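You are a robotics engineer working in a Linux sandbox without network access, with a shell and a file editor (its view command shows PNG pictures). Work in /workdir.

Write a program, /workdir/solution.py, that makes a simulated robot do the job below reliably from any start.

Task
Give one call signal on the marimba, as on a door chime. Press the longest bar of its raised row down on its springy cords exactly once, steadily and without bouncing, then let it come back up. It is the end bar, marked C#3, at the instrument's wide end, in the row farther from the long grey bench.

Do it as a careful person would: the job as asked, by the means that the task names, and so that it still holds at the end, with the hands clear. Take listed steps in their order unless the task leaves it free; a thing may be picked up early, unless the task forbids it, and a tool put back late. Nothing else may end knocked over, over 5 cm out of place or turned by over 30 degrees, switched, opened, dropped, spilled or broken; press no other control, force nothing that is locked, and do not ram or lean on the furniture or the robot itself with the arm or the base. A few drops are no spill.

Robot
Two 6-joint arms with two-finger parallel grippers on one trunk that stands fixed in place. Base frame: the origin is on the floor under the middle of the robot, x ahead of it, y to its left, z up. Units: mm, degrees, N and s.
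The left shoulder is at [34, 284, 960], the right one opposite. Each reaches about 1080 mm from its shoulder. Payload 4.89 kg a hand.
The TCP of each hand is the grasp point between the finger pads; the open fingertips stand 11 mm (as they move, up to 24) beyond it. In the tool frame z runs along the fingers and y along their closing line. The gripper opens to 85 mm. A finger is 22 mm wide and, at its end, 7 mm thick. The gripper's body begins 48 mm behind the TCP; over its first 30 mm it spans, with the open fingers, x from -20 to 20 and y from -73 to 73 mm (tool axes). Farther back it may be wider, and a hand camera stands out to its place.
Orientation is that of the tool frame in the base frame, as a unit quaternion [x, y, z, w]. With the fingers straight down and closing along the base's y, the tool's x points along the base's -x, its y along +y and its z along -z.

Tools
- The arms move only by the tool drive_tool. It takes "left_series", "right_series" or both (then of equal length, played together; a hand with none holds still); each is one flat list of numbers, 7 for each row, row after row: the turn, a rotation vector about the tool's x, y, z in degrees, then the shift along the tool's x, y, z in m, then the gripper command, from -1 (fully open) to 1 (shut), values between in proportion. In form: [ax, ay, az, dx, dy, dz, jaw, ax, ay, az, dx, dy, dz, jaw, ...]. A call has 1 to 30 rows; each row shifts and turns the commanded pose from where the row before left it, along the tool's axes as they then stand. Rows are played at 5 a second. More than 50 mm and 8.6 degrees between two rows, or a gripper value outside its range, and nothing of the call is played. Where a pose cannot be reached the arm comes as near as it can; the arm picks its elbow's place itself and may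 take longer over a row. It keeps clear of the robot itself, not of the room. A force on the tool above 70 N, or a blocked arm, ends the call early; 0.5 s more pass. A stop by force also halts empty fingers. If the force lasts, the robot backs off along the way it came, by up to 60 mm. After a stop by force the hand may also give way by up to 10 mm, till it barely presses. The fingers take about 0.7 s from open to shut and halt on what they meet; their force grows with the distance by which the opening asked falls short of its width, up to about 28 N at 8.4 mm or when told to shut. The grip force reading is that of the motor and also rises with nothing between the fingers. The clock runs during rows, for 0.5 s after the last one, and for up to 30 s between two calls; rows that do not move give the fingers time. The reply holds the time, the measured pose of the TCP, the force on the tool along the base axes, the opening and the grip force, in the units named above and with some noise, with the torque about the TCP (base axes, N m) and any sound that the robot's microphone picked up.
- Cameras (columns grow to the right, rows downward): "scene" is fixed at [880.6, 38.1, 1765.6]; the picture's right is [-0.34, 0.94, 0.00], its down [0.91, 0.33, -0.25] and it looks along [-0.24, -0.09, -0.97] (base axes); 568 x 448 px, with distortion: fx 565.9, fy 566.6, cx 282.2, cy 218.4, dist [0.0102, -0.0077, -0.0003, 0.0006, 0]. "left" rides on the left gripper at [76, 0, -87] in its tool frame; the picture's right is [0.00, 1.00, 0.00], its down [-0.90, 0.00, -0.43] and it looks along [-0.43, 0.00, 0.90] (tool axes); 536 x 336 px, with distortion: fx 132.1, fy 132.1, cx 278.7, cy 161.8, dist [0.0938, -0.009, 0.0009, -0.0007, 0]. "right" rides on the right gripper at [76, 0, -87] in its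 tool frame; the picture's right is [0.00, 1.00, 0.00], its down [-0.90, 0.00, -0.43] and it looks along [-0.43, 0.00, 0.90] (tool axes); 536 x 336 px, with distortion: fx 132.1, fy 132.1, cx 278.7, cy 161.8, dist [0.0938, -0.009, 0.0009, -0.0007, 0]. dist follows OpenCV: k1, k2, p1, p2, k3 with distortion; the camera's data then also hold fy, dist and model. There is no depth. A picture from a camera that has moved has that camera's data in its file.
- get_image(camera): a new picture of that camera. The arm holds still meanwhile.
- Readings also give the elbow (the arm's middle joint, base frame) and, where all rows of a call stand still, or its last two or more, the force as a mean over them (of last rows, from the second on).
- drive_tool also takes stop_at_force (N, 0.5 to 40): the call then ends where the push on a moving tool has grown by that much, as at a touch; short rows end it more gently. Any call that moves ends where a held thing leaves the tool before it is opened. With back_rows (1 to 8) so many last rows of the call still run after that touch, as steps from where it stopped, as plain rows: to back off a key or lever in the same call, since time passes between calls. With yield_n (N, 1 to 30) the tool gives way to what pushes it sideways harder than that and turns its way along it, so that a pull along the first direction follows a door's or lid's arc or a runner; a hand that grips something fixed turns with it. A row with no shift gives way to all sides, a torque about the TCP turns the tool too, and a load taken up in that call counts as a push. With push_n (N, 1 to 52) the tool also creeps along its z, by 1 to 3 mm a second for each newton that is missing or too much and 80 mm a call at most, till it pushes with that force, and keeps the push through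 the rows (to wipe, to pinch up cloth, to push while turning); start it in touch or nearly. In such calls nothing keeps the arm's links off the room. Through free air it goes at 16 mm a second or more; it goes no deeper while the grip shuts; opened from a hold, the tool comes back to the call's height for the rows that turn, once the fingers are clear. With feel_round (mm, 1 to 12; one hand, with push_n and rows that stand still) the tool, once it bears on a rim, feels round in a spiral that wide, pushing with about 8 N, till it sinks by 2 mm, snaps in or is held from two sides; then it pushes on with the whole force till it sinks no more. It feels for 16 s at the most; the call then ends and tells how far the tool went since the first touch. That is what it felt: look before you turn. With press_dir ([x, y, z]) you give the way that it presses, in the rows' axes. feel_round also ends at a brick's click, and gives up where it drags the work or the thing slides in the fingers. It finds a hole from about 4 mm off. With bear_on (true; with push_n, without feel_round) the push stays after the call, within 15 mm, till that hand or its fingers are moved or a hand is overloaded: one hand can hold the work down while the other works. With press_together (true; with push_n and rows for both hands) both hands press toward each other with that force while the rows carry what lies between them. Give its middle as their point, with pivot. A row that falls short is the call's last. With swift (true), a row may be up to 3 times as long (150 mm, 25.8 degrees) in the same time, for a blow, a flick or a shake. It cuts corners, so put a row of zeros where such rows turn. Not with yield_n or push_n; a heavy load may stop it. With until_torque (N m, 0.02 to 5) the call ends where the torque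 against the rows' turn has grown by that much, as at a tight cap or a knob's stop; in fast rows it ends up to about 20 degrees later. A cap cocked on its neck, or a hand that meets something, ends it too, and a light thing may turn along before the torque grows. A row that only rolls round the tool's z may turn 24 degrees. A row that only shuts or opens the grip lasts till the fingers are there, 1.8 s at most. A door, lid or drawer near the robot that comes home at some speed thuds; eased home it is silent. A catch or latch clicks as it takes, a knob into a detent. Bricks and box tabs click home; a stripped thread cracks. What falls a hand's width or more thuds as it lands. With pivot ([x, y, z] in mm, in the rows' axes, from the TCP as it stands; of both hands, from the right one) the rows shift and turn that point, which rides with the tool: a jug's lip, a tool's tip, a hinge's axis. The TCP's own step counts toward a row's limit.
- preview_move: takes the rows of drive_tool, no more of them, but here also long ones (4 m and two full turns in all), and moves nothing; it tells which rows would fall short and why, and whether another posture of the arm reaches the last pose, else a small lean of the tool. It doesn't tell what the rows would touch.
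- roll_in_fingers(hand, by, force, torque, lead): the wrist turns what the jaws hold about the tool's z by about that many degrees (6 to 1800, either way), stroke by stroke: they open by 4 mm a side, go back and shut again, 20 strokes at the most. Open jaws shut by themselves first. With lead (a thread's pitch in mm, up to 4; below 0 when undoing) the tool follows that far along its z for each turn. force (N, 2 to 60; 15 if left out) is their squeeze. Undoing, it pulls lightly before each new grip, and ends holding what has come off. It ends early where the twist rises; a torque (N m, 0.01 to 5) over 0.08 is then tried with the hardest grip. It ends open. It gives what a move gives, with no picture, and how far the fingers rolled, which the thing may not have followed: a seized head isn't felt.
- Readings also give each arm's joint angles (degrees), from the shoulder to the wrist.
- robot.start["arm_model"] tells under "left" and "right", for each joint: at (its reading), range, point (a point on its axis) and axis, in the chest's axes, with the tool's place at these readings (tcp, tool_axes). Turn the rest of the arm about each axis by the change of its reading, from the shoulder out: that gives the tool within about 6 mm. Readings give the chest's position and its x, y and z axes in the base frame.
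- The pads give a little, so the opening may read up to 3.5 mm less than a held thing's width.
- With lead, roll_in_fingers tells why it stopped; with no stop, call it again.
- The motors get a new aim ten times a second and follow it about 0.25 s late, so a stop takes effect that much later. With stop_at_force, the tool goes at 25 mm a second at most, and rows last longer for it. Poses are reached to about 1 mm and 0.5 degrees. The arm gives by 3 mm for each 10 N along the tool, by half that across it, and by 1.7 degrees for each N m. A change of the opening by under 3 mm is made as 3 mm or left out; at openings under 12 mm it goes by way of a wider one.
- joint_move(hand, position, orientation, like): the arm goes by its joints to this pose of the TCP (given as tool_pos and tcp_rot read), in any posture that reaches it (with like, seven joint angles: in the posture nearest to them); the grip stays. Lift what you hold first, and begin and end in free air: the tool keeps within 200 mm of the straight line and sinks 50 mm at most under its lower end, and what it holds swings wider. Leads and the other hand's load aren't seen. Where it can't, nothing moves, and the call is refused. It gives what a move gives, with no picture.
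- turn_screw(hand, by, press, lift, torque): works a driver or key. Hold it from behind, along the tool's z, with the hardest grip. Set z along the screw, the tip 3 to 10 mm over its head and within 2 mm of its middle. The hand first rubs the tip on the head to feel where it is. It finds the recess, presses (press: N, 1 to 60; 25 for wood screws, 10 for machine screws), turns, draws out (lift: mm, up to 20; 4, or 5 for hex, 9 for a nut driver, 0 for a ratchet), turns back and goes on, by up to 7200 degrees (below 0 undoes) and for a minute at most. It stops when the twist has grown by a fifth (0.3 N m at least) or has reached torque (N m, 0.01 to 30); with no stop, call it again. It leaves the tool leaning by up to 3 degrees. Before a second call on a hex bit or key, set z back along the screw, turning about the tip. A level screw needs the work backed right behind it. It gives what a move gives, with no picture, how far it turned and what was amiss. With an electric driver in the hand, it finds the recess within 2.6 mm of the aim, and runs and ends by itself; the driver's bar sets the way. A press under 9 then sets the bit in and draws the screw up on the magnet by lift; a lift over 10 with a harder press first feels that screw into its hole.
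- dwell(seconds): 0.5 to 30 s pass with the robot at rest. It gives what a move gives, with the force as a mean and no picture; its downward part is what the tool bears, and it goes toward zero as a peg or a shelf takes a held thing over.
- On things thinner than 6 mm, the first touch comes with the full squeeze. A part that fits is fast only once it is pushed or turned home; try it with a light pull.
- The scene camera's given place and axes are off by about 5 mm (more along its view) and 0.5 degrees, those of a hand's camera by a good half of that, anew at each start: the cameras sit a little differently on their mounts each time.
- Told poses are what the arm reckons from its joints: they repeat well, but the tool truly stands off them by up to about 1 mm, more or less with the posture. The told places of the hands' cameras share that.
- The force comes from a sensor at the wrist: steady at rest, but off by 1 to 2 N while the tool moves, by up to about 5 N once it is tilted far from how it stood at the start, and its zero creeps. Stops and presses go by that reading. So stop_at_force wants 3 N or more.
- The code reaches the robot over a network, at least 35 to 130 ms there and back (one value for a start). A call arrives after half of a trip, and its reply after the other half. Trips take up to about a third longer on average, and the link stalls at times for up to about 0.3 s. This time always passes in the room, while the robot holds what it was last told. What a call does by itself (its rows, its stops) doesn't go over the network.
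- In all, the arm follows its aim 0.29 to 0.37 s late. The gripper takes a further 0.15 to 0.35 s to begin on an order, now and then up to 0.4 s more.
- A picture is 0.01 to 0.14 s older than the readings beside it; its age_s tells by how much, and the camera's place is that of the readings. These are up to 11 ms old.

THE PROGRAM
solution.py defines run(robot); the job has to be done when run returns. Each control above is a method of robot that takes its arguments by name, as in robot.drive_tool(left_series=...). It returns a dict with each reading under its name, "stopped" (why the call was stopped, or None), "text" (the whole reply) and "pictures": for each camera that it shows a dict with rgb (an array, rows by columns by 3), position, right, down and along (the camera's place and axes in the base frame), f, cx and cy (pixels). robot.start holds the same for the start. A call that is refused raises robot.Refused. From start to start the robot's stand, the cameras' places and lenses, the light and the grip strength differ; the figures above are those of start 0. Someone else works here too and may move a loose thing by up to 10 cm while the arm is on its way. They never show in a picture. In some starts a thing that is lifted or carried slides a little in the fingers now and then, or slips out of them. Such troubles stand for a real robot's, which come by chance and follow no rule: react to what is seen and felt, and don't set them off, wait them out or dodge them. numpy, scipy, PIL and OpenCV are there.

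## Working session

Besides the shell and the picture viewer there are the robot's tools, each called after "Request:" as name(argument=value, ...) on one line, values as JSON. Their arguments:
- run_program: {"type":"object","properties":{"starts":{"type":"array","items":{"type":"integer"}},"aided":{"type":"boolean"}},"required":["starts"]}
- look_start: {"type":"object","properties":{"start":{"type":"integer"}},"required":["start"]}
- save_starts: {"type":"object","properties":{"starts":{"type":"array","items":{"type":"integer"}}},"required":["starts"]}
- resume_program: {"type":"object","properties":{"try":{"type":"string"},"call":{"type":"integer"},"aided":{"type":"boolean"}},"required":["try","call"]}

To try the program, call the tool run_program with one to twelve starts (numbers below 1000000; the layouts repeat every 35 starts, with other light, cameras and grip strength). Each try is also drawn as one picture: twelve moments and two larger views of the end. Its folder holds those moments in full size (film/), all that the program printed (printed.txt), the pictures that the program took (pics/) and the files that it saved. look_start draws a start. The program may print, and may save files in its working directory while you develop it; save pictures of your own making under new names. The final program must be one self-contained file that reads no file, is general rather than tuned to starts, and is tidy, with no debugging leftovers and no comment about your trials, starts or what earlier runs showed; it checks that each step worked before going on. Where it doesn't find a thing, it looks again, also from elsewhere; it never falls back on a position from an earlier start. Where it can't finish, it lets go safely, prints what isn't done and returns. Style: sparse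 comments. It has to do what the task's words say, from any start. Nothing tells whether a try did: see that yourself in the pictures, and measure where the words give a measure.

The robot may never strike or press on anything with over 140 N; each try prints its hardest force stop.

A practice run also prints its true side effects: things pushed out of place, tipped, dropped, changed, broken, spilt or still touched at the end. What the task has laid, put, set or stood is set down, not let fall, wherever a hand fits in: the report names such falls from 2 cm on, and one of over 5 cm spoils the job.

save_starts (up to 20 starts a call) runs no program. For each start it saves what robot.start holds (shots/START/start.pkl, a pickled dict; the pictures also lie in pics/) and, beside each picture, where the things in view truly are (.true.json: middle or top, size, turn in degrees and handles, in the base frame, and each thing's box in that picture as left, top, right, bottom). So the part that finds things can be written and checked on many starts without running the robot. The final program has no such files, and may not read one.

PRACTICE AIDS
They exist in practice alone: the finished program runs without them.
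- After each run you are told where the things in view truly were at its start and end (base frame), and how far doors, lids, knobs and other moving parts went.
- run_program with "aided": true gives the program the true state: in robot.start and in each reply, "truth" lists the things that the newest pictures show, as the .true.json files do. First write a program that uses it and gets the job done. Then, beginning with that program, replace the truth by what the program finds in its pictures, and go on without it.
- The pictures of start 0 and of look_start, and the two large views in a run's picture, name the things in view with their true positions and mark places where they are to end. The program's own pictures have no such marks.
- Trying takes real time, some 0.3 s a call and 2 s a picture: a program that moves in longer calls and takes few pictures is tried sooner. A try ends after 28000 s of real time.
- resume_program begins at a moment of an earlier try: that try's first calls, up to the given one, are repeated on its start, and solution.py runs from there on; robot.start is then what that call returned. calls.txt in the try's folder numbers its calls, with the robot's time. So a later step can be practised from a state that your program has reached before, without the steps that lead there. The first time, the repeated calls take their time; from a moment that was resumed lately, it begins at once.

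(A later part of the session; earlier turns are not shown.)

View /workdir/pics/r.png

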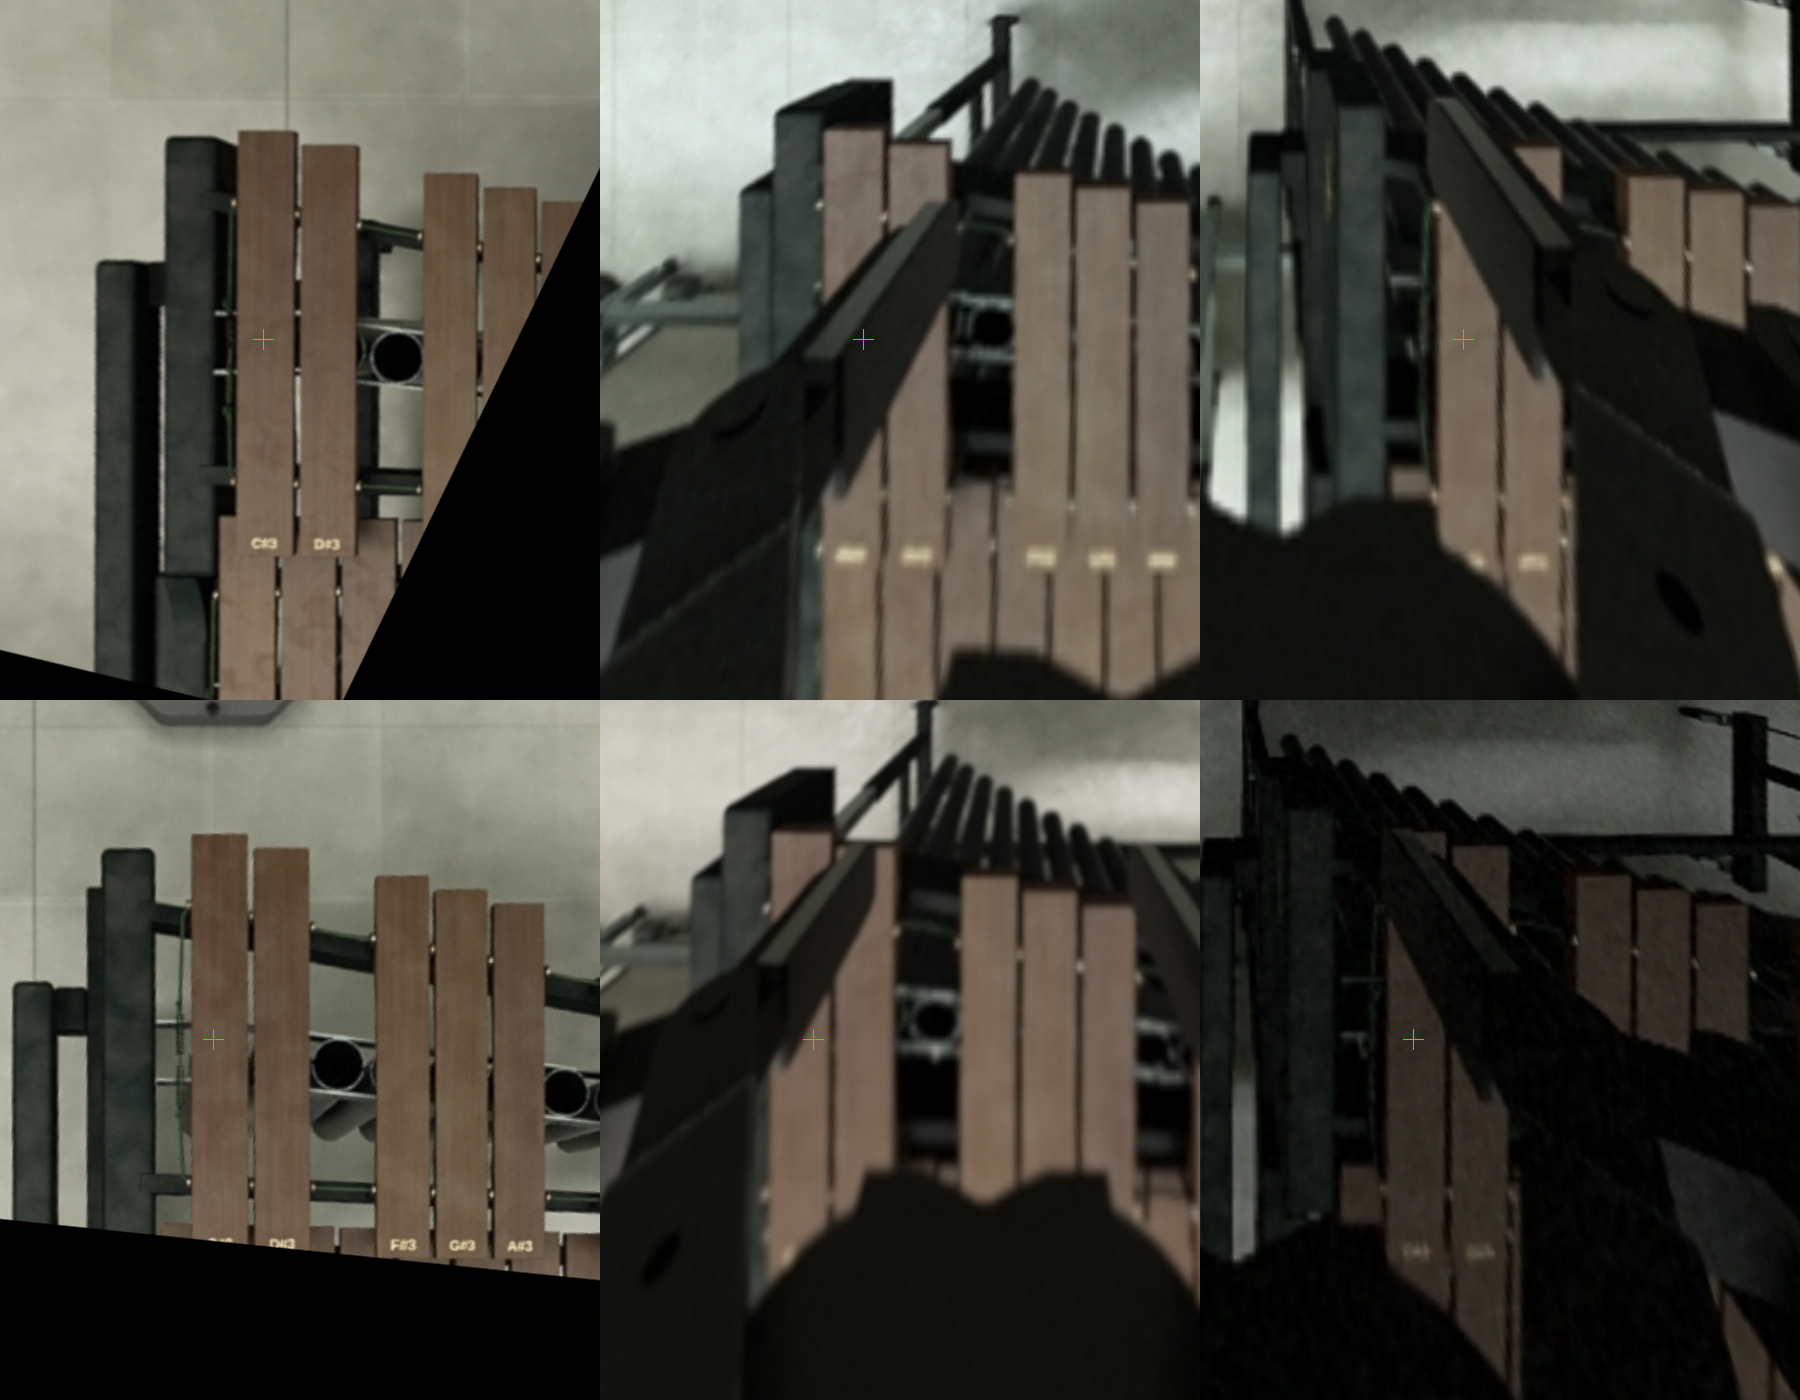

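```bash
cd /workdir; cat > solution.py <<'E'
import numpy as np
from scipy.spatial.transform import Rotation as R
def run(robot):
    st=robot.start
    c=np.array([t for t in st['truth'] if t['name']=='bass c sharp bar'][0]['centre']) if isinstance(st['truth'],list) else None
    if c is None:
        print(st['truth']); return
    h='right'
    s={'r':st}
    def go(p,jaw=1,step=40,still=0,**k):
        r=s['r']; Rm=R.from_quat(r[h+'_tcp_rot'])
        d=Rm.inv().apply(np.array(p)-s.get('cmd',np.array(r[h+'_tool_pos'])))
        n=max(1,int(np.ceil(np.linalg.norm(d)/step)))
        rows=([0,0,0,*(d/n/1000),jaw]*n)+[0,0,0,0,0,0,jaw]*still
        s['r']=r=robot.drive_tool(**{h+'_series':[float(x) for x in rows]},**k)
        s['cmd']=np.array(p,float)
        print(round(r['time_s'],2),np.round(p,1),r[h+'_tool_pos'],r[h+'_wrist_force'],r['stopped'],[(t['name'],t['now']) for t in r.get('truth',[]) if 'c sharp' in t['name']], list(r.get('pictures',{})))
        return r
    for hh in ('left','right'):
        d=R.from_quat(st[hh+'_tcp_rot']).inv().apply(c+[0,0,120]-st[hh+'_tool_pos'])
        print(robot.preview_move(**{hh+'_series':[0,0,0,*map(float,d/1000),1]})['text'])
    r=go(c+[-200,0,200]); print(r['text'])
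    robot.get_image(camera=h)
    r=go(c+[-100,0,150])
    robot.get_image(camera=h)
    r=go(c+[0,0,100]); print(r['text'])
    robot.get_image(camera=h)
    robot.get_image(camera='scene')
    r=go(c+[0,0,45],still=3)
    f0=r[h+'_wrist_force'][2]
    for z in np.arange(43,0,-1.5):
        r=go(c+[0,0,z],still=3)
        if abs(r[h+'_wrist_force'][2]-f0)>30: break
    print(r['text'])
    r=robot.get_image(camera=h); print(r['text'], r.get('truth'))
    r=go(c+[0,0,60],step=5); print(r['text'])
E
```

```text
(no output)
```

Request:
run_program(starts=[2], aided=true)

```text
start 2: the program ran to its end; ended at 55 s after 41 calls; force stops 0; side effects: none; picture: runs/004_start2/film.png
truly, at the start (base frame, mm): bass c sharp bar middle [989.0, 13.0, 862.0], slid to -0.0 (shut 0.0, open 5.0)
truly, at the end (base frame, mm): bass c sharp bar middle [989.0, 13.0, 862.0], slid to -0.0 (shut 0.0, open 5.0); bass d sharp bar middle [996.0, 75.0, 862.0], slid to -0.0 (shut 0.0, open 5.0); bass f sharp bar middle [1011.0, 196.0, 862.0], slid to -0.0 (shut 0.0, open 5.0); bass g sharp bar middle [1018.0, 255.0, 862.0], slid to -0.0 (shut 0.0, open 5.0); bass a sharp bar middle [1025.0, 313.0, 862.0], slid to 0.0 (shut 0.0, open 5.0)
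truly, parts that move: bass c sharp bar slides from 0 (shut) to 5 (open) mm: -0 at the start, -0 to -0 on the way, -0 at the end; bass d sharp bar slides from 0 (shut) to 5 (open) mm: -0 at the start, -0 to -0 on the way, -0 at the end; bass f sharp bar slides from 0 (shut) to 5 (open) mm: -0 at the start, -0 to -0 on the way, -0 at the end; bass g sharp bar slides from 0 (shut) to 5 (open) mm: -0 at the start, -0 to -0 on the way, -0 at the end; bass a sharp bar slides from 0 (shut) to 5 (open) mm: 0 at the start, 0 to 0 on the way, 0 at the end
1.5, 954.2] [0.5, 0.4, 0.4] None [('bass c sharp bar', -0.0)] []
time_s: 51.3
left_tool_pos: [596.0, 263.3, 1154.8]
left_tcp_rot: [0.0, 1.0, 0.0, 0.0]
left_wrist_force: [-0.3, 0.1, -0.2]
left_mean force: [-0.18, -0.25, 0.0]
left_wrist_torque: [0.01, -0.05, 0.0]
left_gripper_width: 85.3
left_grasp_force: 0.0
left_joint angles: [2.4, 6.8, 0.0, 81.0, 87.8, 90.0, 2.4]
left_elbow: [110.1, 410.9, 1382.0]
right_tool_pos: [801.5, 11.5, 954.2]
right_tcp_rot: [0.0, 1.0, 0.001, 0.003]
right_wrist_force: [0.5, 0.4, 0.4]
right_mean force: [0.4, 0.38, 0.52]
right_wrist_torque: [-0.07, 0.08, 0.01]
right_gripper_width: 0.0
right_grasp_force: 34.7
right_joint angles: [21.2, 56.3, 0.0, 33.7, 90.4, 90.1, 21.2]
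right_elbow: [387.1, -285.1, 1195.9]
right joints allow a turn about the tool's z of: [150.0, -190.0]
chest position: [-0.0, 0.0, 959.9]
chest axes: [[1.0, 0.0, 0.0], [0.0, 1.0, 0.0], [0.0, 0.0, 1.0]]
taken [{'name': 'bass c sharp bar', 'centre': [989.0, 13.0, 862.0], 'moves': 'slides', 'axis': [0.0, 0.0, -1.0], 'now': -0.0, 'shut_open': [0.0, 5.0]}, {'name': 'bass d sharp bar', 'centre': [996.0, 75.0, 862.0], 'moves': 'slides', 'axis': [0.0, 0.0, -1.0], 'now': -0.0, 'shut_open': [0.0, 5.0]}, {'name': 'bass f sharp bar', 'centre': [1011.0, 196.0, 862.0], 'moves': 'slides', 'axis': [0.0, 0.0, -1.0], 'now': -0.0, 'shut_open': [0.0, 5.0]}, {'name': 'bass g sharp bar', 'centre': [1018.0, 255.0, 862.0], 'moves': 'slides', 'axis': [0.0, 0.0, -1.0], 'now': -0.0, 'shut_open': [0.0, 5.0]}, {'name': 'bass a sharp bar', 'centre': [1025.0, 313.0, 862.0], 'moves': 'slides', 'axis': [0.0, 0.0, -1.0], 'now': 0.0, 'shut_open': [0.0, 5.0]}]
54.5 [989.  13. 922.] [801.5, 11.7, 1013.0] [0.4, 0.1, 0.3] None [('bass c sharp bar', -0.0)] []
time_s: 54.5
left_tool_pos: [596.0, 263.3, 1154.8]
left_tcp_rot: [0.0, 1.0, 0.0, 0.0]
left_wrist_force: [-0.2, -0.1, 0.1]
left_wrist_torque: [0.04, -0.04, 0.0]
left_gripper_width: 85.3
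left_grasp_force: 0.0
left_joint angles: [2.4, 6.8, 0.0, 81.0, 87.8, 90.0, 2.4]
left_elbow: [110.1, 410.9, 1382.0]
right_tool_pos: [801.5, 11.7, 1013.0]
right_tcp_rot: [0.0, 1.0, 0.001, 0.003]
right_wrist_force: [0.4, 0.1, 0.3]
right_wrist_torque: [-0.01, 0.05, 0.0]
right_gripper_width: 0.0
right_grasp_force: 34.3
right_joint angles: [21.2, 57.9, 0.0, 22.1, 80.4, 90.1, 21.2]
right_elbow: [393.1, -282.8, 1185.8]
right joints allow a turn about the tool's z of: [150.0, -190.0]
chest position: [-0.0, 0.0, 959.9]
chest axes: [[1.0, 0.0, 0.0], [0.0, 1.0, 0.0], [0.0, 0.0, 1.0]]
```

```bash
cd /workdir; ls runs/004_start2 runs/004_start2/pics; grep -v '^left_\|^chest' runs/004_start2/printed.txt | head -80 | cut -c1-400
```

```text
runs/004_start2:
calls.txt
film
film.png
pics
printed.txt
solution.py

runs/004_start2/pics:
000_left.json
000_left.png
000_right.json
000_right.png
000_scene.json
000_scene.png
004_right.json
004_right.png
006_right.json
006_right.png
008_right.json
008_right.png
009_scene.json
009_scene.png
047_right.json
047_right.png
left hand would fall short: row 1 (row 1: joint 3 at its end (1 is at the shoulder); short by 163.0 mm and 0.0 degrees; no clear posture reaches the last pose from here)
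right hand would fall short: row 1 (row 1: joint 3 at its end (1 is at the shoulder); short by 154.0 mm and 0.0 degrees; no clear posture reaches the last pose from here)
2.5 [ 789.   13. 1062.] [788.1, 13.5, 1061.9] [0.1, 0.2, 0.0] None [('bass c sharp bar', -0.0)] []
time_s: 2.5
right_tool_pos: [788.1, 13.5, 1061.9]
right_tcp_rot: [0.0, 1.0, -0.001, 0.0]
right_wrist_force: [0.1, 0.2, 0.0]
right_wrist_torque: [-0.03, 0.0, 0.01]
right_gripper_width: 0.0
right_grasp_force: 34.5
right_joint angles: [21.7, 59.8, 0.0, 10.7, 70.5, 90.1, 21.7]
right_elbow: [399.0, -278.2, 1173.9]
right joints allow a turn about the tool's z of: [150.0, -190.0]
3.5 [ 889.   13. 1012.] [798.5, 12.4, 1055.3] [0.0, 0.0, 0.1] None [('bass c sharp bar', -0.0)] []
4.5 [989.  13. 962.] [801.5, 11.5, 1052.6] [-0.5, 0.0, -0.2] None [('bass c sharp bar', -0.0)] []
time_s: 4.5
right_tool_pos: [801.5, 11.5, 1052.6]
right_tcp_rot: [0.0, 1.0, 0.001, 0.004]
right_wrist_force: [-0.5, 0.0, -0.2]
right_wrist_torque: [-0.02, -0.07, 0.02]
right_gripper_width: 0.0
right_grasp_force: 34.4
right_joint angles: [21.2, 65.3, 0.0, 1.1, 66.9, 90.1, 21.2]
right_elbow: [417.0, -274.0, 1136.8]
right hand out of reach, approached as far as the arm can: row 1 (row 1: joint 3 at its end (1 is at the shoulder); short by 33.0 mm and 0.0 degrees)
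right joints allow a turn about the tool's z of: [150.0, -190.0]
6.3 [989.  13. 907.] [801.7, 11.6, 998.6] [-0.1, 0.4, 0.6] None [('bass c sharp bar', -0.0)] []
7.9 [989.  13. 905.] [801.5, 11.8, 996.6] [-0.1, 0.1, 0.4] None [('bass c sharp bar', -0.0)] []
9.4 [989.   13.  903.5] [801.6, 11.7, 994.7] [-0.5, 0.1, 0.6] None [('bass c sharp bar', -0.0)] []
11.0 [989.  13. 902.] [801.5, 11.8, 993.5] [-0.2, 0.0, 0.5] None [('bass c sharp bar', -0.0)] []
12.6 [989.   13.  900.5] [801.4, 11.9, 991.5] [0.0, -0.3, 0.3] None [('bass c sharp bar', -0.0)] []
14.1 [989.  13. 899.] [801.5, 11.7, 990.6] [0.1, 0.0, 0.7] None [('bass c sharp bar', -0.0)] []
15.7 [989.   13.  897.5] [801.6, 11.8, 988.6] [-0.1, -0.1, 0.4] None [('bass c sharp bar', -0.0)] []
17.2 [989.  13. 896.] [801.3, 11.6, 987.6] [-0.2, 0.0, 0.4] None [('bass c sharp bar', -0.0)] []
18.8 [989.   13.  894.5] [801.5, 11.8, 985.6] [-0.3, -0.2, 0.5] None [('bass c sharp bar', -0.0)] []
20.3 [989.  13. 893.] [801.6, 11.6, 984.8] [-0.2, 0.0, 0.7] None [('bass c sharp bar', -0.0)] []
21.9 [989.   13.  891.5] [801.3, 11.7, 982.6] [0.2, 0.2, 0.6] None [('bass c sharp bar', -0.0)] []
23.4 [989.  13. 890.] [801.4, 11.7, 981.0] [-0.4, 0.2, 0.3] None [('bass c sharp bar', -0.0)] []
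25.0 [989.   13.  888.5] [801.3, 11.8, 980.2] [-0.4, 0.1, 0.1] None [('bass c sharp bar', -0.0)] []
26.5 [989.  13. 887.] [801.5, 11.6, 978.3] [-0.1, -0.1, 0.4] None [('bass c sharp bar', -0.0)] []
28.1 [989.   13.  885.5] [801.4, 11.5, 977.3] [0.3, 0.0, 0.1] None [('bass c sharp bar', -0.0)] []
29.6 [989.  13. 884.] [801.5, 11.6, 975.2] [-0.2, 0.4, 0.4] None [('bass c sharp bar', -0.0)] []
31.2 [989.   13.  882.5] [801.5, 11.7, 974.0] [-0.2, 0.6, 0.2] None [('bass c sharp bar', -0.0)] []
32.7 [989.  13. 881.] [801.3, 11.7, 972.0] [-0.1, 0.3, 0.2] None [('bass c sharp bar', -0.0)] []
34.3 [989.   13.  879.5] [801.4, 11.5, 971.1] [0.1, 0.2, 0.1] None [('bass c sharp bar', -0.0)] []
35.8 [989.  13. 878.] [801.6, 11.6, 969.0] [-0.1, -0.1, 0.1] None [('bass c sharp bar', -0.0)] []
37.4 [989.   13.  876.5] [801.4, 11.8, 968.2] [0.1, -0.4, -0.1] None [('bass c sharp bar', -0.0)] []
38.9 [989.  13. 875.] [801.4, 11.6, 966.2] [0.3, 0.2, 0.1] None [('bass c sharp bar', -0.0)] []
40.5 [989.   13.  873.5] [801.5, 11.7, 965.2] [0.6, 0.2, 0.3] None [('bass c sharp bar', -0.0)] []
42.0 [989.  13. 872.] [801.3, 11.7, 963.2] [0.4, 0.6, 0.1] None [('bass c sharp bar', -0.0)] []
43.6 [989.   13.  870.5] [801.6, 11.4, 962.2] [0.5, 0.8, 0.6] None [('bass c sharp bar', -0.0)] []
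45.1 [989.  13. 869.] [801.4, 11.6, 960.3] [0.2, 0.5, 0.5] None [('bass c sharp bar', -0.0)] []
46.7 [989.   13.  867.5] [801.3, 11.6, 959.2] [0.3, 0.3, 0.2] None [('bass c sharp bar', -0.0)] []
48.2 [989.  13. 866.] [801.5, 11.8, 957.2] [-0.1, 0.4, 0.5] None [('bass c sharp bar', -0.0)] []
49.8 [989.   13.  864.5] [801.5, 11.6, 956.1] [0.1, 0.5, 0.5] None [('bass c sharp bar', -0.0)] []
51.3 [989.  13. 863.] [801.5, 11.5, 954.2] [0.5, 0.4, 0.4] None [('bass c sharp bar', -0.0)] []
time_s: 51.3
right_tool_pos: [801.5, 11.5, 954.2]
right_tcp_rot: [0.0, 1.0, 0.001, 0.003]
right_wrist_force: [0.5, 0.4, 0.4]
right_mean force: [0.4, 0.38, 0.52]
right_wrist_torque: [-0.07, 0.08, 0.01]
right_gripper_width: 0.0
right_grasp_force: 34.7
right_joint angles: [21.2, 56.3, 0.0, 33.7, 90.4, 90.1, 21.2]
right_elbow: [387.1, -285.1, 1195.9]
right joints allow a turn about the tool's z of: [150.0, -190.0]
taken [{'name': 'bass c sharp bar', 'centre': [989.0, 13.0, 862.0], 'moves': 'slides', 'axis': [0.0, 0.0, -1.0], 'now': -0.0, 'shut_open': [0.0, 5.0]}, {'name': 'bass d sharp bar', 'centre': [996.0, 75.0, 862.0], 'moves': 'slides', 'axis': [0.0, 0.0, -1.0], 'now': -0.0, 'shut_open': [0.0, 5.0]}, {'name': 'bass f sharp bar', 'centre': [1011.0, 196.0, 862.0], 'moves': 'slides', 'axis': [0.0, 0.0, -1
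54.5 [989.  13. 922.] [801.5, 11.7, 1013.0] [0.4, 0.1, 0.3] None [('bass c sharp bar', -0.0)] []
time_s: 54.5
right_tool_pos: [801.5, 11.7, 1013.0]
right_tcp_rot: [0.0, 1.0, 0.001, 0.003]
right_wrist_force: [0.4, 0.1, 0.3]
right_wrist_torque: [-0.01, 0.05, 0.0]
right_gripper_width: 0.0
right_grasp_force: 34.3
right_joint angles: [21.2, 57.9, 0.0, 22.1, 80.4, 90.1, 21.2]
right_elbow: [393.1, -282.8, 1185.8]
right joints allow a turn about the tool's z of: [150.0, -190.0]
```

View /workdir/runs/004_start2/film.png

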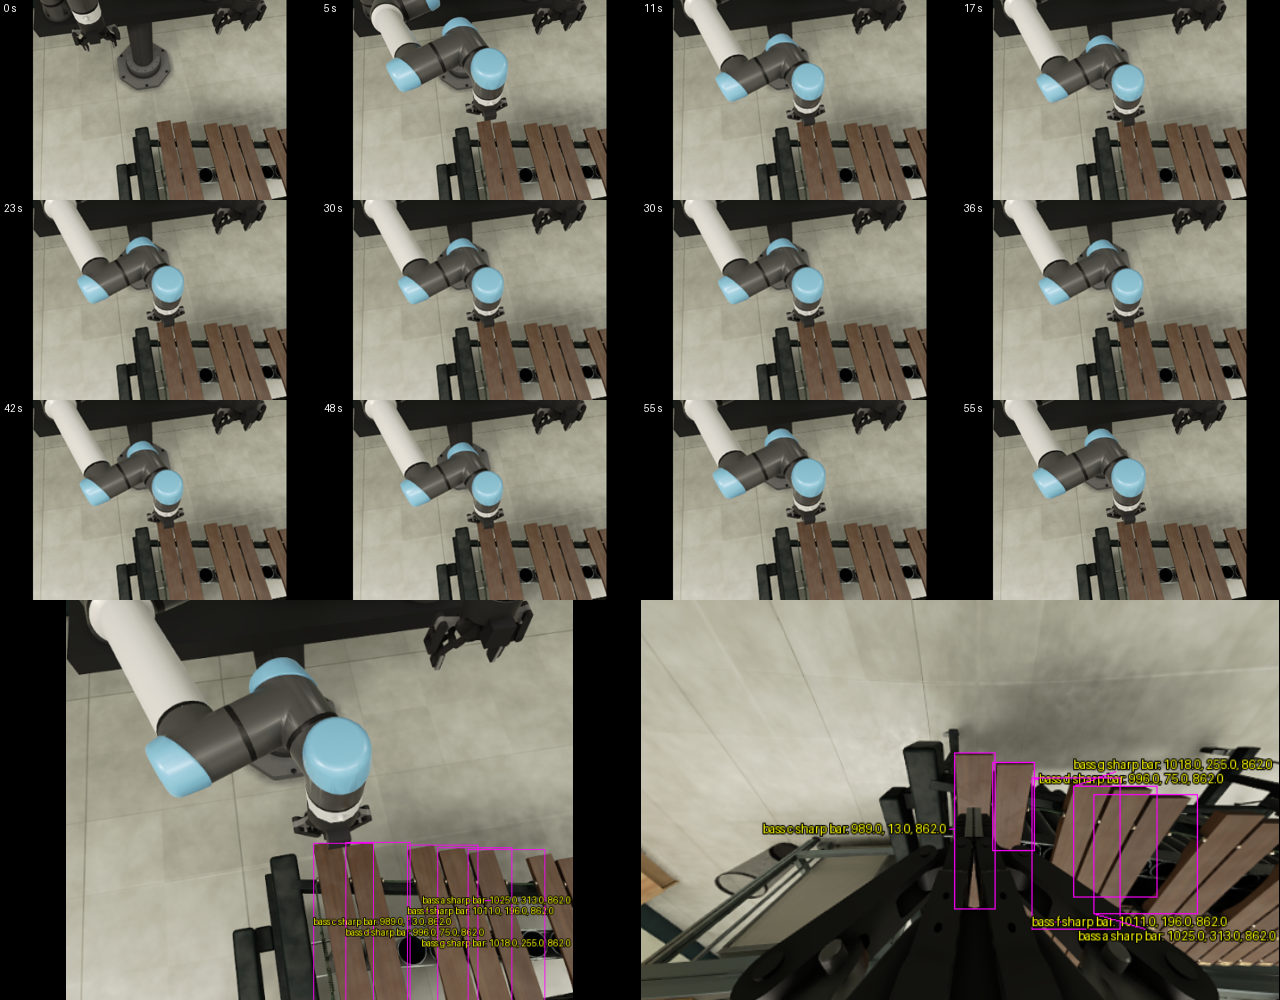

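```bash
cd /workdir; cat > solution.py <<'E'
import numpy as np
from scipy.spatial.transform import Rotation as R
def run(robot):
    st=robot.start
    c=np.array([t for t in st['truth'] if t['name']=='bass c sharp bar'][0]['centre'])
    h='right'
    s={'r':st,'p':np.array(st[h+'_tool_pos']),'R':R.from_quat(st[h+'_tcp_rot'])}
    down=R.from_quat([0,1,0,0])
    def lean(a): return R.from_euler('y',-a,degrees=True)*down
    def go(p,rot=None,jaw=1,step=40,still=0,**k):
        p=np.array(p,float); rot=s['R'] if rot is None else rot
        w=(s['R'].inv()*rot).as_rotvec(degrees=True); d=p-s['p']
        n=max(1,int(np.ceil(max(np.linalg.norm(d)/step,np.linalg.norm(w)/6))))
        rows=[]
        for i in range(n):
            Ri=s['R']*R.from_rotvec(w*i/n,degrees=True)
            rows+=[*(w/n),*(Ri.inv().apply(d/n)/1000),jaw]
        rows+=[0,0,0,0,0,0,jaw]*still
        s['r']=r=robot.drive_tool(**{h+'_series':[float(x) for x in rows]},**k)
        s['p']=p; s['R']=rot
        print(round(r['time_s'],2),np.round(p,1),r[h+'_tool_pos'],r[h+'_wrist_force'],r.get(h+'_mean force'),r['stopped'],[(t['now']) for t in r.get('truth',[]) if 'c sharp' in t['name']], r[h+'_joint angles'],[l for l in r['text'].split('\n') if 'sound' in l or 'hear' in l or 'reach' in l])
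        return r
    r=go(c+[-300,0,200],lean(0)); robot.get_image(camera=h)
    r=go(c+[-250,-80,130],lean(0)); robot.get_image(camera=h)
    r=go(c+[-250,80,130],lean(0)); robot.get_image(camera=h)
    r=go(c+[-200,0,160],lean(30)); robot.get_image(camera=h)
    r=go(c+[-80,0,110],lean(35)); robot.get_image(camera=h)
    robot.get_image(camera='scene')
    r=go(c+[-80,0,50],still=3)
    f0=r[h+'_wrist_force'][2]
    for z in np.arange(44,0,-1.0):
        r=go(c+[-80,0,z],still=3)
        if abs(r[h+'_wrist_force'][2]-f0)>25: break
    print(r['text'])
    r=robot.get_image(camera=h)
    r=robot.get_image(camera='left')
    r=go(c+[-80,0,60],step=5); print(r['text'])
E
```

```text
(no output)
```

Request:
run_program(starts=[2], aided=true)

```text
start 2: the program ran to its end; ended at 67 s after 50 calls; force stops 0; side effects: none; picture: runs/005_start2/film.png
truly, at the start (base frame, mm): bass c sharp bar middle [989.0, 13.0, 862.0], slid to -0.0 (shut 0.0, open 5.0)
truly, at the end (base frame, mm): bass c sharp bar middle [989.0, 13.0, 862.0], slid to 0.0 (shut 0.0, open 5.0); bass d sharp bar middle [996.0, 75.0, 862.0], slid to -0.0 (shut 0.0, open 5.0); bass f sharp bar middle [1011.0, 196.0, 862.0], slid to -0.0 (shut 0.0, open 5.0); bass g sharp bar middle [1018.0, 255.0, 862.0], slid to -0.0 (shut 0.0, open 5.0); bass a sharp bar middle [1025.0, 313.0, 862.0], slid to 0.0 (shut 0.0, open 5.0); tenor c sharp bar middle [1040.0, 424.0, 862.0], slid to -0.0 (shut 0.0, open 5.0)
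truly, parts that move: bass c sharp bar slides from 0 (shut) to 5 (open) mm: -0 at the start, -0 to 5 on the way, 0 at the end; bass d sharp bar slides from 0 (shut) to 5 (open) mm: -0 at the start, -0 to -0 on the way, -0 at the end; bass f sharp bar slides from 0 (shut) to 5 (open) mm: -0 at the start, -0 to -0 on the way, -0 at the end; bass g sharp bar slides from 0 (shut) to 5 (open) mm: -0 at the start, -0 to -0 on the way, -0 at the end; bass a sharp bar slides from 0 (shut) to 5 (open) mm: 0 at the start, 0 to 0 on the way, 0 at the end; tenor c sharp bar slides from 0 (shut) to 5 (open) mm: -0 at the start, -0 to -0 on the way, -0 at the end
8.4] []
58.4 [909.  13. 876.] [908.5, 13.3, 889.0] [-1.6, -1.3, 19.6] [-1.41, -1.4, 19.64] None [4.9, -0.0] [22.2, 60.4, 0.0, 50.6, 144.7, 102.8, 18.4] []
59.9 [909.  13. 875.] [908.6, 13.3, 888.8] [-1.5, -1.7, 21.2] [-1.64, -1.58, 21.02] None [5.0, -0.0] [22.2, 60.4, 0.0, 50.6, 144.8, 102.8, 18.4] []
61.5 [909.  13. 874.] [908.6, 13.3, 888.8] [-1.7, -1.8, 22.5] [-1.81, -1.69, 22.6] None [5.0, -0.0] [22.2, 60.4, 0.0, 50.7, 145.0, 102.8, 18.4] []
63.0 [909.  13. 873.] [908.6, 13.3, 888.8] [-2.0, -1.9, 24.1] [-1.95, -1.81, 24.03] None [5.0, -0.0] [22.2, 60.4, 0.0, 50.7, 145.1, 102.9, 18.4] []
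64.6 [909.  13. 872.] [908.5, 13.3, 888.8] [0.9, -1.3, 25.6] [0.87, -1.44, 25.51] None [5.0, -0.0] [22.2, 60.4, 0.0, 50.9, 145.5, 102.9, 18.4] []
time_s: 64.6
left_tool_pos: [595.1, 263.2, 1155.4]
left_tcp_rot: [0.0, 1.0, 0.0, 0.0]
left_wrist_force: [0.3, -0.6, 0.1]
left_mean force: [0.26, -0.52, 0.33]
left_wrist_torque: [0.08, 0.03, 0.0]
left_gripper_width: 85.3
left_grasp_force: 0.0
left_joint angles: [2.4, 6.8, 0.0, 81.0, 87.8, 90.0, 2.4]
left_elbow: [110.1, 410.9, 1382.0]
right_tool_pos: [908.5, 13.3, 888.8]
right_tcp_rot: [0.001, 0.95, 0.0, 0.312]
right_wrist_force: [0.9, -1.3, 25.6]
right_mean force: [0.87, -1.44, 25.51]
right_wrist_torque: [-0.05, -0.19, -0.04]
right_gripper_width: 0.0
right_grasp_force: 33.2
right_joint angles: [22.2, 60.4, 0.0, 50.9, 145.5, 102.9, 18.4]
right_elbow: [399.0, -274.1, 1169.9]
right joints allow a turn about the tool's z of: [150.0, -190.0]
chest position: [-0.5, -0.1, 960.2]
chest axes: [[1.0, 0.0, 0.0008], [0.0, 1.0, 0.0], [-0.0008, 0.0, 1.0]]
67.4 [909.  13. 922.] [908.2, 13.3, 922.0] [0.1, -0.1, -0.2] None None [0.0, -0.0] [22.2, 58.5, 0.0, 48.8, 140.2, 102.6, 18.4] []
time_s: 67.4
left_tool_pos: [595.8, 263.4, 1155.1]
left_tcp_rot: [0.0, 1.0, 0.0, 0.0]
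left_wrist_force: [0.1, -0.3, 0.3]
left_wrist_torque: [0.03, 0.01, 0.0]
left_gripper_width: 85.3
left_grasp_force: 0.1
left_joint angles: [2.4, 6.8, 0.0, 81.0, 87.8, 90.0, 2.4]
left_elbow: [110.1, 410.9, 1382.0]
right_tool_pos: [908.2, 13.3, 922.0]
right_tcp_rot: [-0.001, 0.954, -0.001, 0.301]
right_wrist_force: [0.1, -0.1, -0.2]
right_wrist_torque: [0.03, -0.02, -0.03]
right_gripper_width: 0.0
right_grasp_force: 34.3
right_joint angles: [22.2, 58.5, 0.0, 48.8, 140.2, 102.6, 18.4]
right_elbow: [393.1, -277.1, 1182.0]
right joints allow a turn about the tool's z of: [150.0, -190.0]
chest position: [-0.0, 0.1, 959.9]
chest axes: [[1.0, 0.0, 0.0], [0.0, 1.0, 0.0], [0.0, 0.0, 1.0]]
```

```bash
cd /workdir; ls runs/005_start2/pics; grep  '^[0-9]' runs/005_start2/printed.txt | cut -c1-150; python3 -c "
import cv2,glob,numpy as np
f=sorted(glob.glob('runs/005_start2/pics/*right.png'))[1:]
cv2.imwrite('pics/a.png',np.vstack([np.hstack([cv2.imread(x) for x in f[i:i+3]]) for i in (0,3)]))"
```

```text
000_left.json
000_left.png
000_right.json
000_right.png
000_scene.json
000_scene.png
002_right.json
002_right.png
004_right.json
004_right.png
006_right.json
006_right.png
009_right.json
009_right.png
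011_right.json
011_right.png
012_scene.json
012_scene.png
058_right.json
058_right.png
059_left.json
059_left.png
1.9 [ 689.   13. 1062.] [688.8, 13.1, 1061.5] [0.2, -0.2, -0.4] None None [-0.0] [24.5, 37.9, 0.0, 50.8, 88.4, 90.2, 24.5] []
3.3 [739. -67. 992.] [738.9, -67.3, 992.3] [0.2, -0.1, 0.1] None None [-0.0] [17.4, 38.8, 0.0, 59.6, 98.2, 90.0, 17.4] []
4.9 [739.  93. 992.] [738.6, 92.7, 991.3] [0.3, 0.3, 0.5] None None [-0.0] [28.0, 55.2, 0.0, 30.2, 85.4, 90.0, 28.0] []
6.7 [ 789.   13. 1022.] [788.9, 13.2, 1022.6] [-0.6, 0.5, -0.4] None None [-0.0] [25.1, 39.0, 0.0, 66.5, 133.3, 102.2, 21.9] []
8.4 [909.  13. 972.] [909.1, 13.0, 971.8] [-0.2, 0.0, 0.1] None None [-0.0, -0.0] [22.1, 56.3, 0.0, 45.3, 134.4, 102.4, 18.4] []
10.3 [909.  13. 912.] [909.1, 13.0, 911.8] [-0.6, 0.8, 0.2] [-0.46, 0.57, -0.06] None [-0.0, -0.0] [22.1, 59.2, 0.0, 49.0, 141.1, 102.6, 18.4] []
11.8 [909.  13. 906.] [909.1, 12.9, 906.2] [-0.2, 0.2, 0.1] [-0.2, 0.27, 0.03] None [-0.0, -0.0] [22.1, 59.5, 0.0, 49.2, 141.7, 102.6, 18.4] []
13.4 [909.  13. 905.] [909.4, 13.4, 904.8] [0.3, 0.0, 0.2] [0.14, 0.11, 0.1] None [-0.0, -0.0] [22.1, 59.5, 0.0, 49.3, 141.8, 102.6, 18.4] []
14.9 [909.  13. 904.] [909.2, 13.2, 904.0] [0.0, 0.1, 0.2] [-0.01, 0.0, 0.12] None [-0.0, -0.0] [22.1, 59.6, 0.0, 49.3, 141.9, 102.6, 18.4] []
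16.5 [909.  13. 903.] [909.1, 13.1, 902.8] [0.3, -0.1, 0.0] [0.09, -0.04, 0.07] None [-0.0, -0.0] [22.1, 59.7, 0.0, 49.4, 142.0, 102.6, 18.4] []
18.1 [909.  13. 902.] [909.0, 13.1, 901.8] [-0.3, 0.0, 0.1] [-0.18, -0.08, 0.03] None [-0.0, -0.0] [22.1, 59.7, 0.0, 49.4, 142.1, 102.6, 18.4] []
19.6 [909.  13. 901.] [909.3, 13.3, 900.9] [-0.2, 0.1, -0.1] [-0.22, -0.04, -0.14] None [-0.0, -0.0] [22.1, 59.8, 0.0, 49.5, 142.2, 102.6, 18.4] []
21.2 [909.  13. 900.] [909.1, 13.0, 899.7] [0.1, -0.1, 0.0] [0.09, -0.05, 0.05] None [-0.0, -0.0] [22.1, 59.8, 0.0, 49.5, 142.3, 102.6, 18.4] []
22.7 [909.  13. 899.] [909.0, 13.1, 898.7] [-0.2, -0.2, -0.1] [-0.04, -0.2, -0.04] None [-0.0, -0.0] [22.1, 59.9, 0.0, 49.6, 142.4, 102.6, 18.4] []
24.3 [909.  13. 898.] [909.2, 13.3, 897.7] [-0.1, 0.0, 0.4] [-0.1, -0.05, 0.27] None [-0.0, -0.0] [22.1, 60.0, 0.0, 49.6, 142.5, 102.6, 18.4] []
25.8 [909.  13. 897.] [909.0, 13.1, 896.6] [0.1, 0.2, 0.3] [0.08, 0.09, 0.41] None [-0.0, -0.0] [22.1, 60.0, 0.0, 49.6, 142.6, 102.6, 18.4] []
27.4 [909.  13. 896.] [908.8, 13.3, 895.7] [-0.2, 0.2, 0.3] [-0.08, 0.23, 0.2] None [-0.0, -0.0] [22.1, 60.1, 0.0, 49.7, 142.7, 102.6, 18.4] []
28.9 [909.  13. 895.] [909.0, 13.3, 894.7] [0.3, 0.1, 0.3] [0.1, 0.14, 0.08] None [-0.0, -0.0] [22.1, 60.1, 0.0, 49.7, 142.8, 102.6, 18.4] []
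30.5 [909.  13. 894.] [909.0, 13.3, 894.1] [0.1, 0.1, 0.9] [0.04, 0.14, 0.6] None [0.2, -0.0] [22.1, 60.2, 0.0, 49.8, 142.9, 102.6, 18.4] []
32.0 [909.  13. 893.] [909.0, 13.3, 893.8] [0.7, -0.1, 2.0] [0.36, 0.08, 1.74] None [0.5, -0.0] [22.1, 60.2, 0.0, 49.8, 143.0, 102.6, 18.4] []
33.6 [909.  13. 892.] [909.0, 13.2, 893.2] [0.5, 0.0, 3.6] [0.46, 0.01, 3.47] None [0.9, -0.0] [22.1, 60.2, 0.0, 49.9, 143.1, 102.6, 18.4] []
35.1 [909.  13. 891.] [909.0, 13.2, 893.1] [0.6, 0.0, 4.1] [0.52, -0.01, 3.93] None [1.0, -0.0] [22.2, 60.2, 0.0, 49.9, 143.2, 102.6, 18.4] []
36.7 [909.  13. 890.] [908.9, 13.2, 892.8] [0.5, -0.3, 5.2] [0.38, -0.11, 5.1] None [1.3, -0.0] [22.2, 60.2, 0.0, 49.9, 143.3, 102.6, 18.4] []
38.2 [909.  13. 889.] [908.7, 13.0, 892.5] [0.4, -0.3, 6.7] [0.34, -0.18, 6.49] None [1.7, -0.0] [22.2, 60.3, 0.0, 50.0, 143.4, 102.6, 18.4] []
39.8 [909.  13. 888.] [908.7, 13.0, 892.4] [0.5, -0.1, 6.8] [0.39, -0.2, 6.94] None [1.8, -0.0] [22.2, 60.3, 0.0, 50.0, 143.5, 102.7, 18.4] []
41.3 [909.  13. 887.] [908.7, 13.0, 892.1] [0.1, -0.2, 8.3] [0.3, -0.26, 8.27] None [2.1, -0.0] [22.2, 60.3, 0.0, 50.1, 143.6, 102.7, 18.4] []
42.9 [909.  13. 886.] [909.0, 13.1, 891.6] [0.2, -0.3, 9.4] [0.22, -0.32, 9.58] None [2.4, -0.0] [22.2, 60.3, 0.0, 50.1, 143.7, 102.7, 18.4] []
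44.4 [909.  13. 885.] [908.9, 13.1, 891.2] [0.0, -0.5, 11.0] [0.11, -0.39, 10.93] None [2.8, -0.0] [22.2, 60.3, 0.0, 50.2, 143.8, 102.7, 18.4] []
46.0 [909.  13. 884.] [908.9, 13.1, 891.1] [0.2, -0.3, 11.1] [0.08, -0.41, 11.34] None [2.8, -0.0] [22.2, 60.3, 0.0, 50.2, 143.9, 102.7, 18.4] []
47.5 [909.  13. 883.] [908.9, 13.2, 891.2] [-0.1, -0.5, 12.4] [-0.12, -0.51, 12.48] None [3.1, -0.0] [22.2, 60.3, 0.0, 50.2, 144.0, 102.7, 18.4] []
49.1 [909.  13. 882.] [908.9, 13.2, 890.9] [-0.1, -0.5, 13.9] [-0.3, -0.69, 13.8] None [3.5, -0.0] [22.2, 60.4, 0.0, 50.3, 144.1, 102.7, 18.4] []
50.6 [909.  13. 881.] [908.6, 13.5, 890.2] [-0.6, -0.6, 15.3] [-0.57, -0.83, 15.07] None [3.8, -0.0] [22.2, 60.4, 0.0, 50.3, 144.3, 102.7, 18.4] []
52.2 [909.  13. 880.] [908.6, 13.5, 890.1] [-0.5, -0.9, 15.5] [-0.59, -0.87, 15.51] None [3.9, -0.0] [22.2, 60.4, 0.0, 50.4, 144.3, 102.8, 18.4] []
53.7 [909.  13. 879.] [908.6, 13.5, 889.8] [-0.8, -0.8, 16.7] [-0.83, -1.02, 16.57] None [4.2, -0.0] [22.2, 60.4, 0.0, 50.4, 144.4, 102.8, 18.4] []
55.3 [909.  13. 878.] [908.6, 13.3, 889.5] [-0.9, -1.1, 18.1] [-1.14, -1.13, 17.88] None [4.5, -0.0] [22.2, 60.4, 0.0, 50.5, 144.5, 102.8, 18.4] []
56.8 [909.  13. 877.] [908.6, 13.3, 889.1] [-1.6, -1.3, 19.4] [-1.38, -1.34, 19.04] None [4.8, -0.0] [22.2, 60.4, 0.0, 50.5, 144.7, 102.8, 18.4] []
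58.4 [909.  13. 876.] [908.5, 13.3, 889.0] [-1.6, -1.3, 19.6] [-1.41, -1.4, 19.64] None [4.9, -0.0] [22.2, 60.4, 0.0, 50.6, 144.7, 102.8, 18.4] []
59.9 [909.  13. 875.] [908.6, 13.3, 888.8] [-1.5, -1.7, 21.2] [-1.64, -1.58, 21.02] None [5.0, -0.0] [22.2, 60.4, 0.0, 50.6, 144.8, 102.8, 18.4] []
61.5 [909.  13. 874.] [908.6, 13.3, 888.8] [-1.7, -1.8, 22.5] [-1.81, -1.69, 22.6] None [5.0, -0.0] [22.2, 60.4, 0.0, 50.7, 145.0, 102.8, 18.4] []
63.0 [909.  13. 873.] [908.6, 13.3, 888.8] [-2.0, -1.9, 24.1] [-1.95, -1.81, 24.03] None [5.0, -0.0] [22.2, 60.4, 0.0, 50.7, 145.1, 102.9, 18.4] []
64.6 [909.  13. 872.] [908.5, 13.3, 888.8] [0.9, -1.3, 25.6] [0.87, -1.44, 25.51] None [5.0, -0.0] [22.2, 60.4, 0.0, 50.9, 145.5, 102.9, 18.4] []
67.4 [909.  13. 922.] [908.2, 13.3, 922.0] [0.1, -0.1, -0.2] None None [0.0, -0.0] [22.2, 58.5, 0.0, 48.8, 140.2, 102.6, 18.4] []
```

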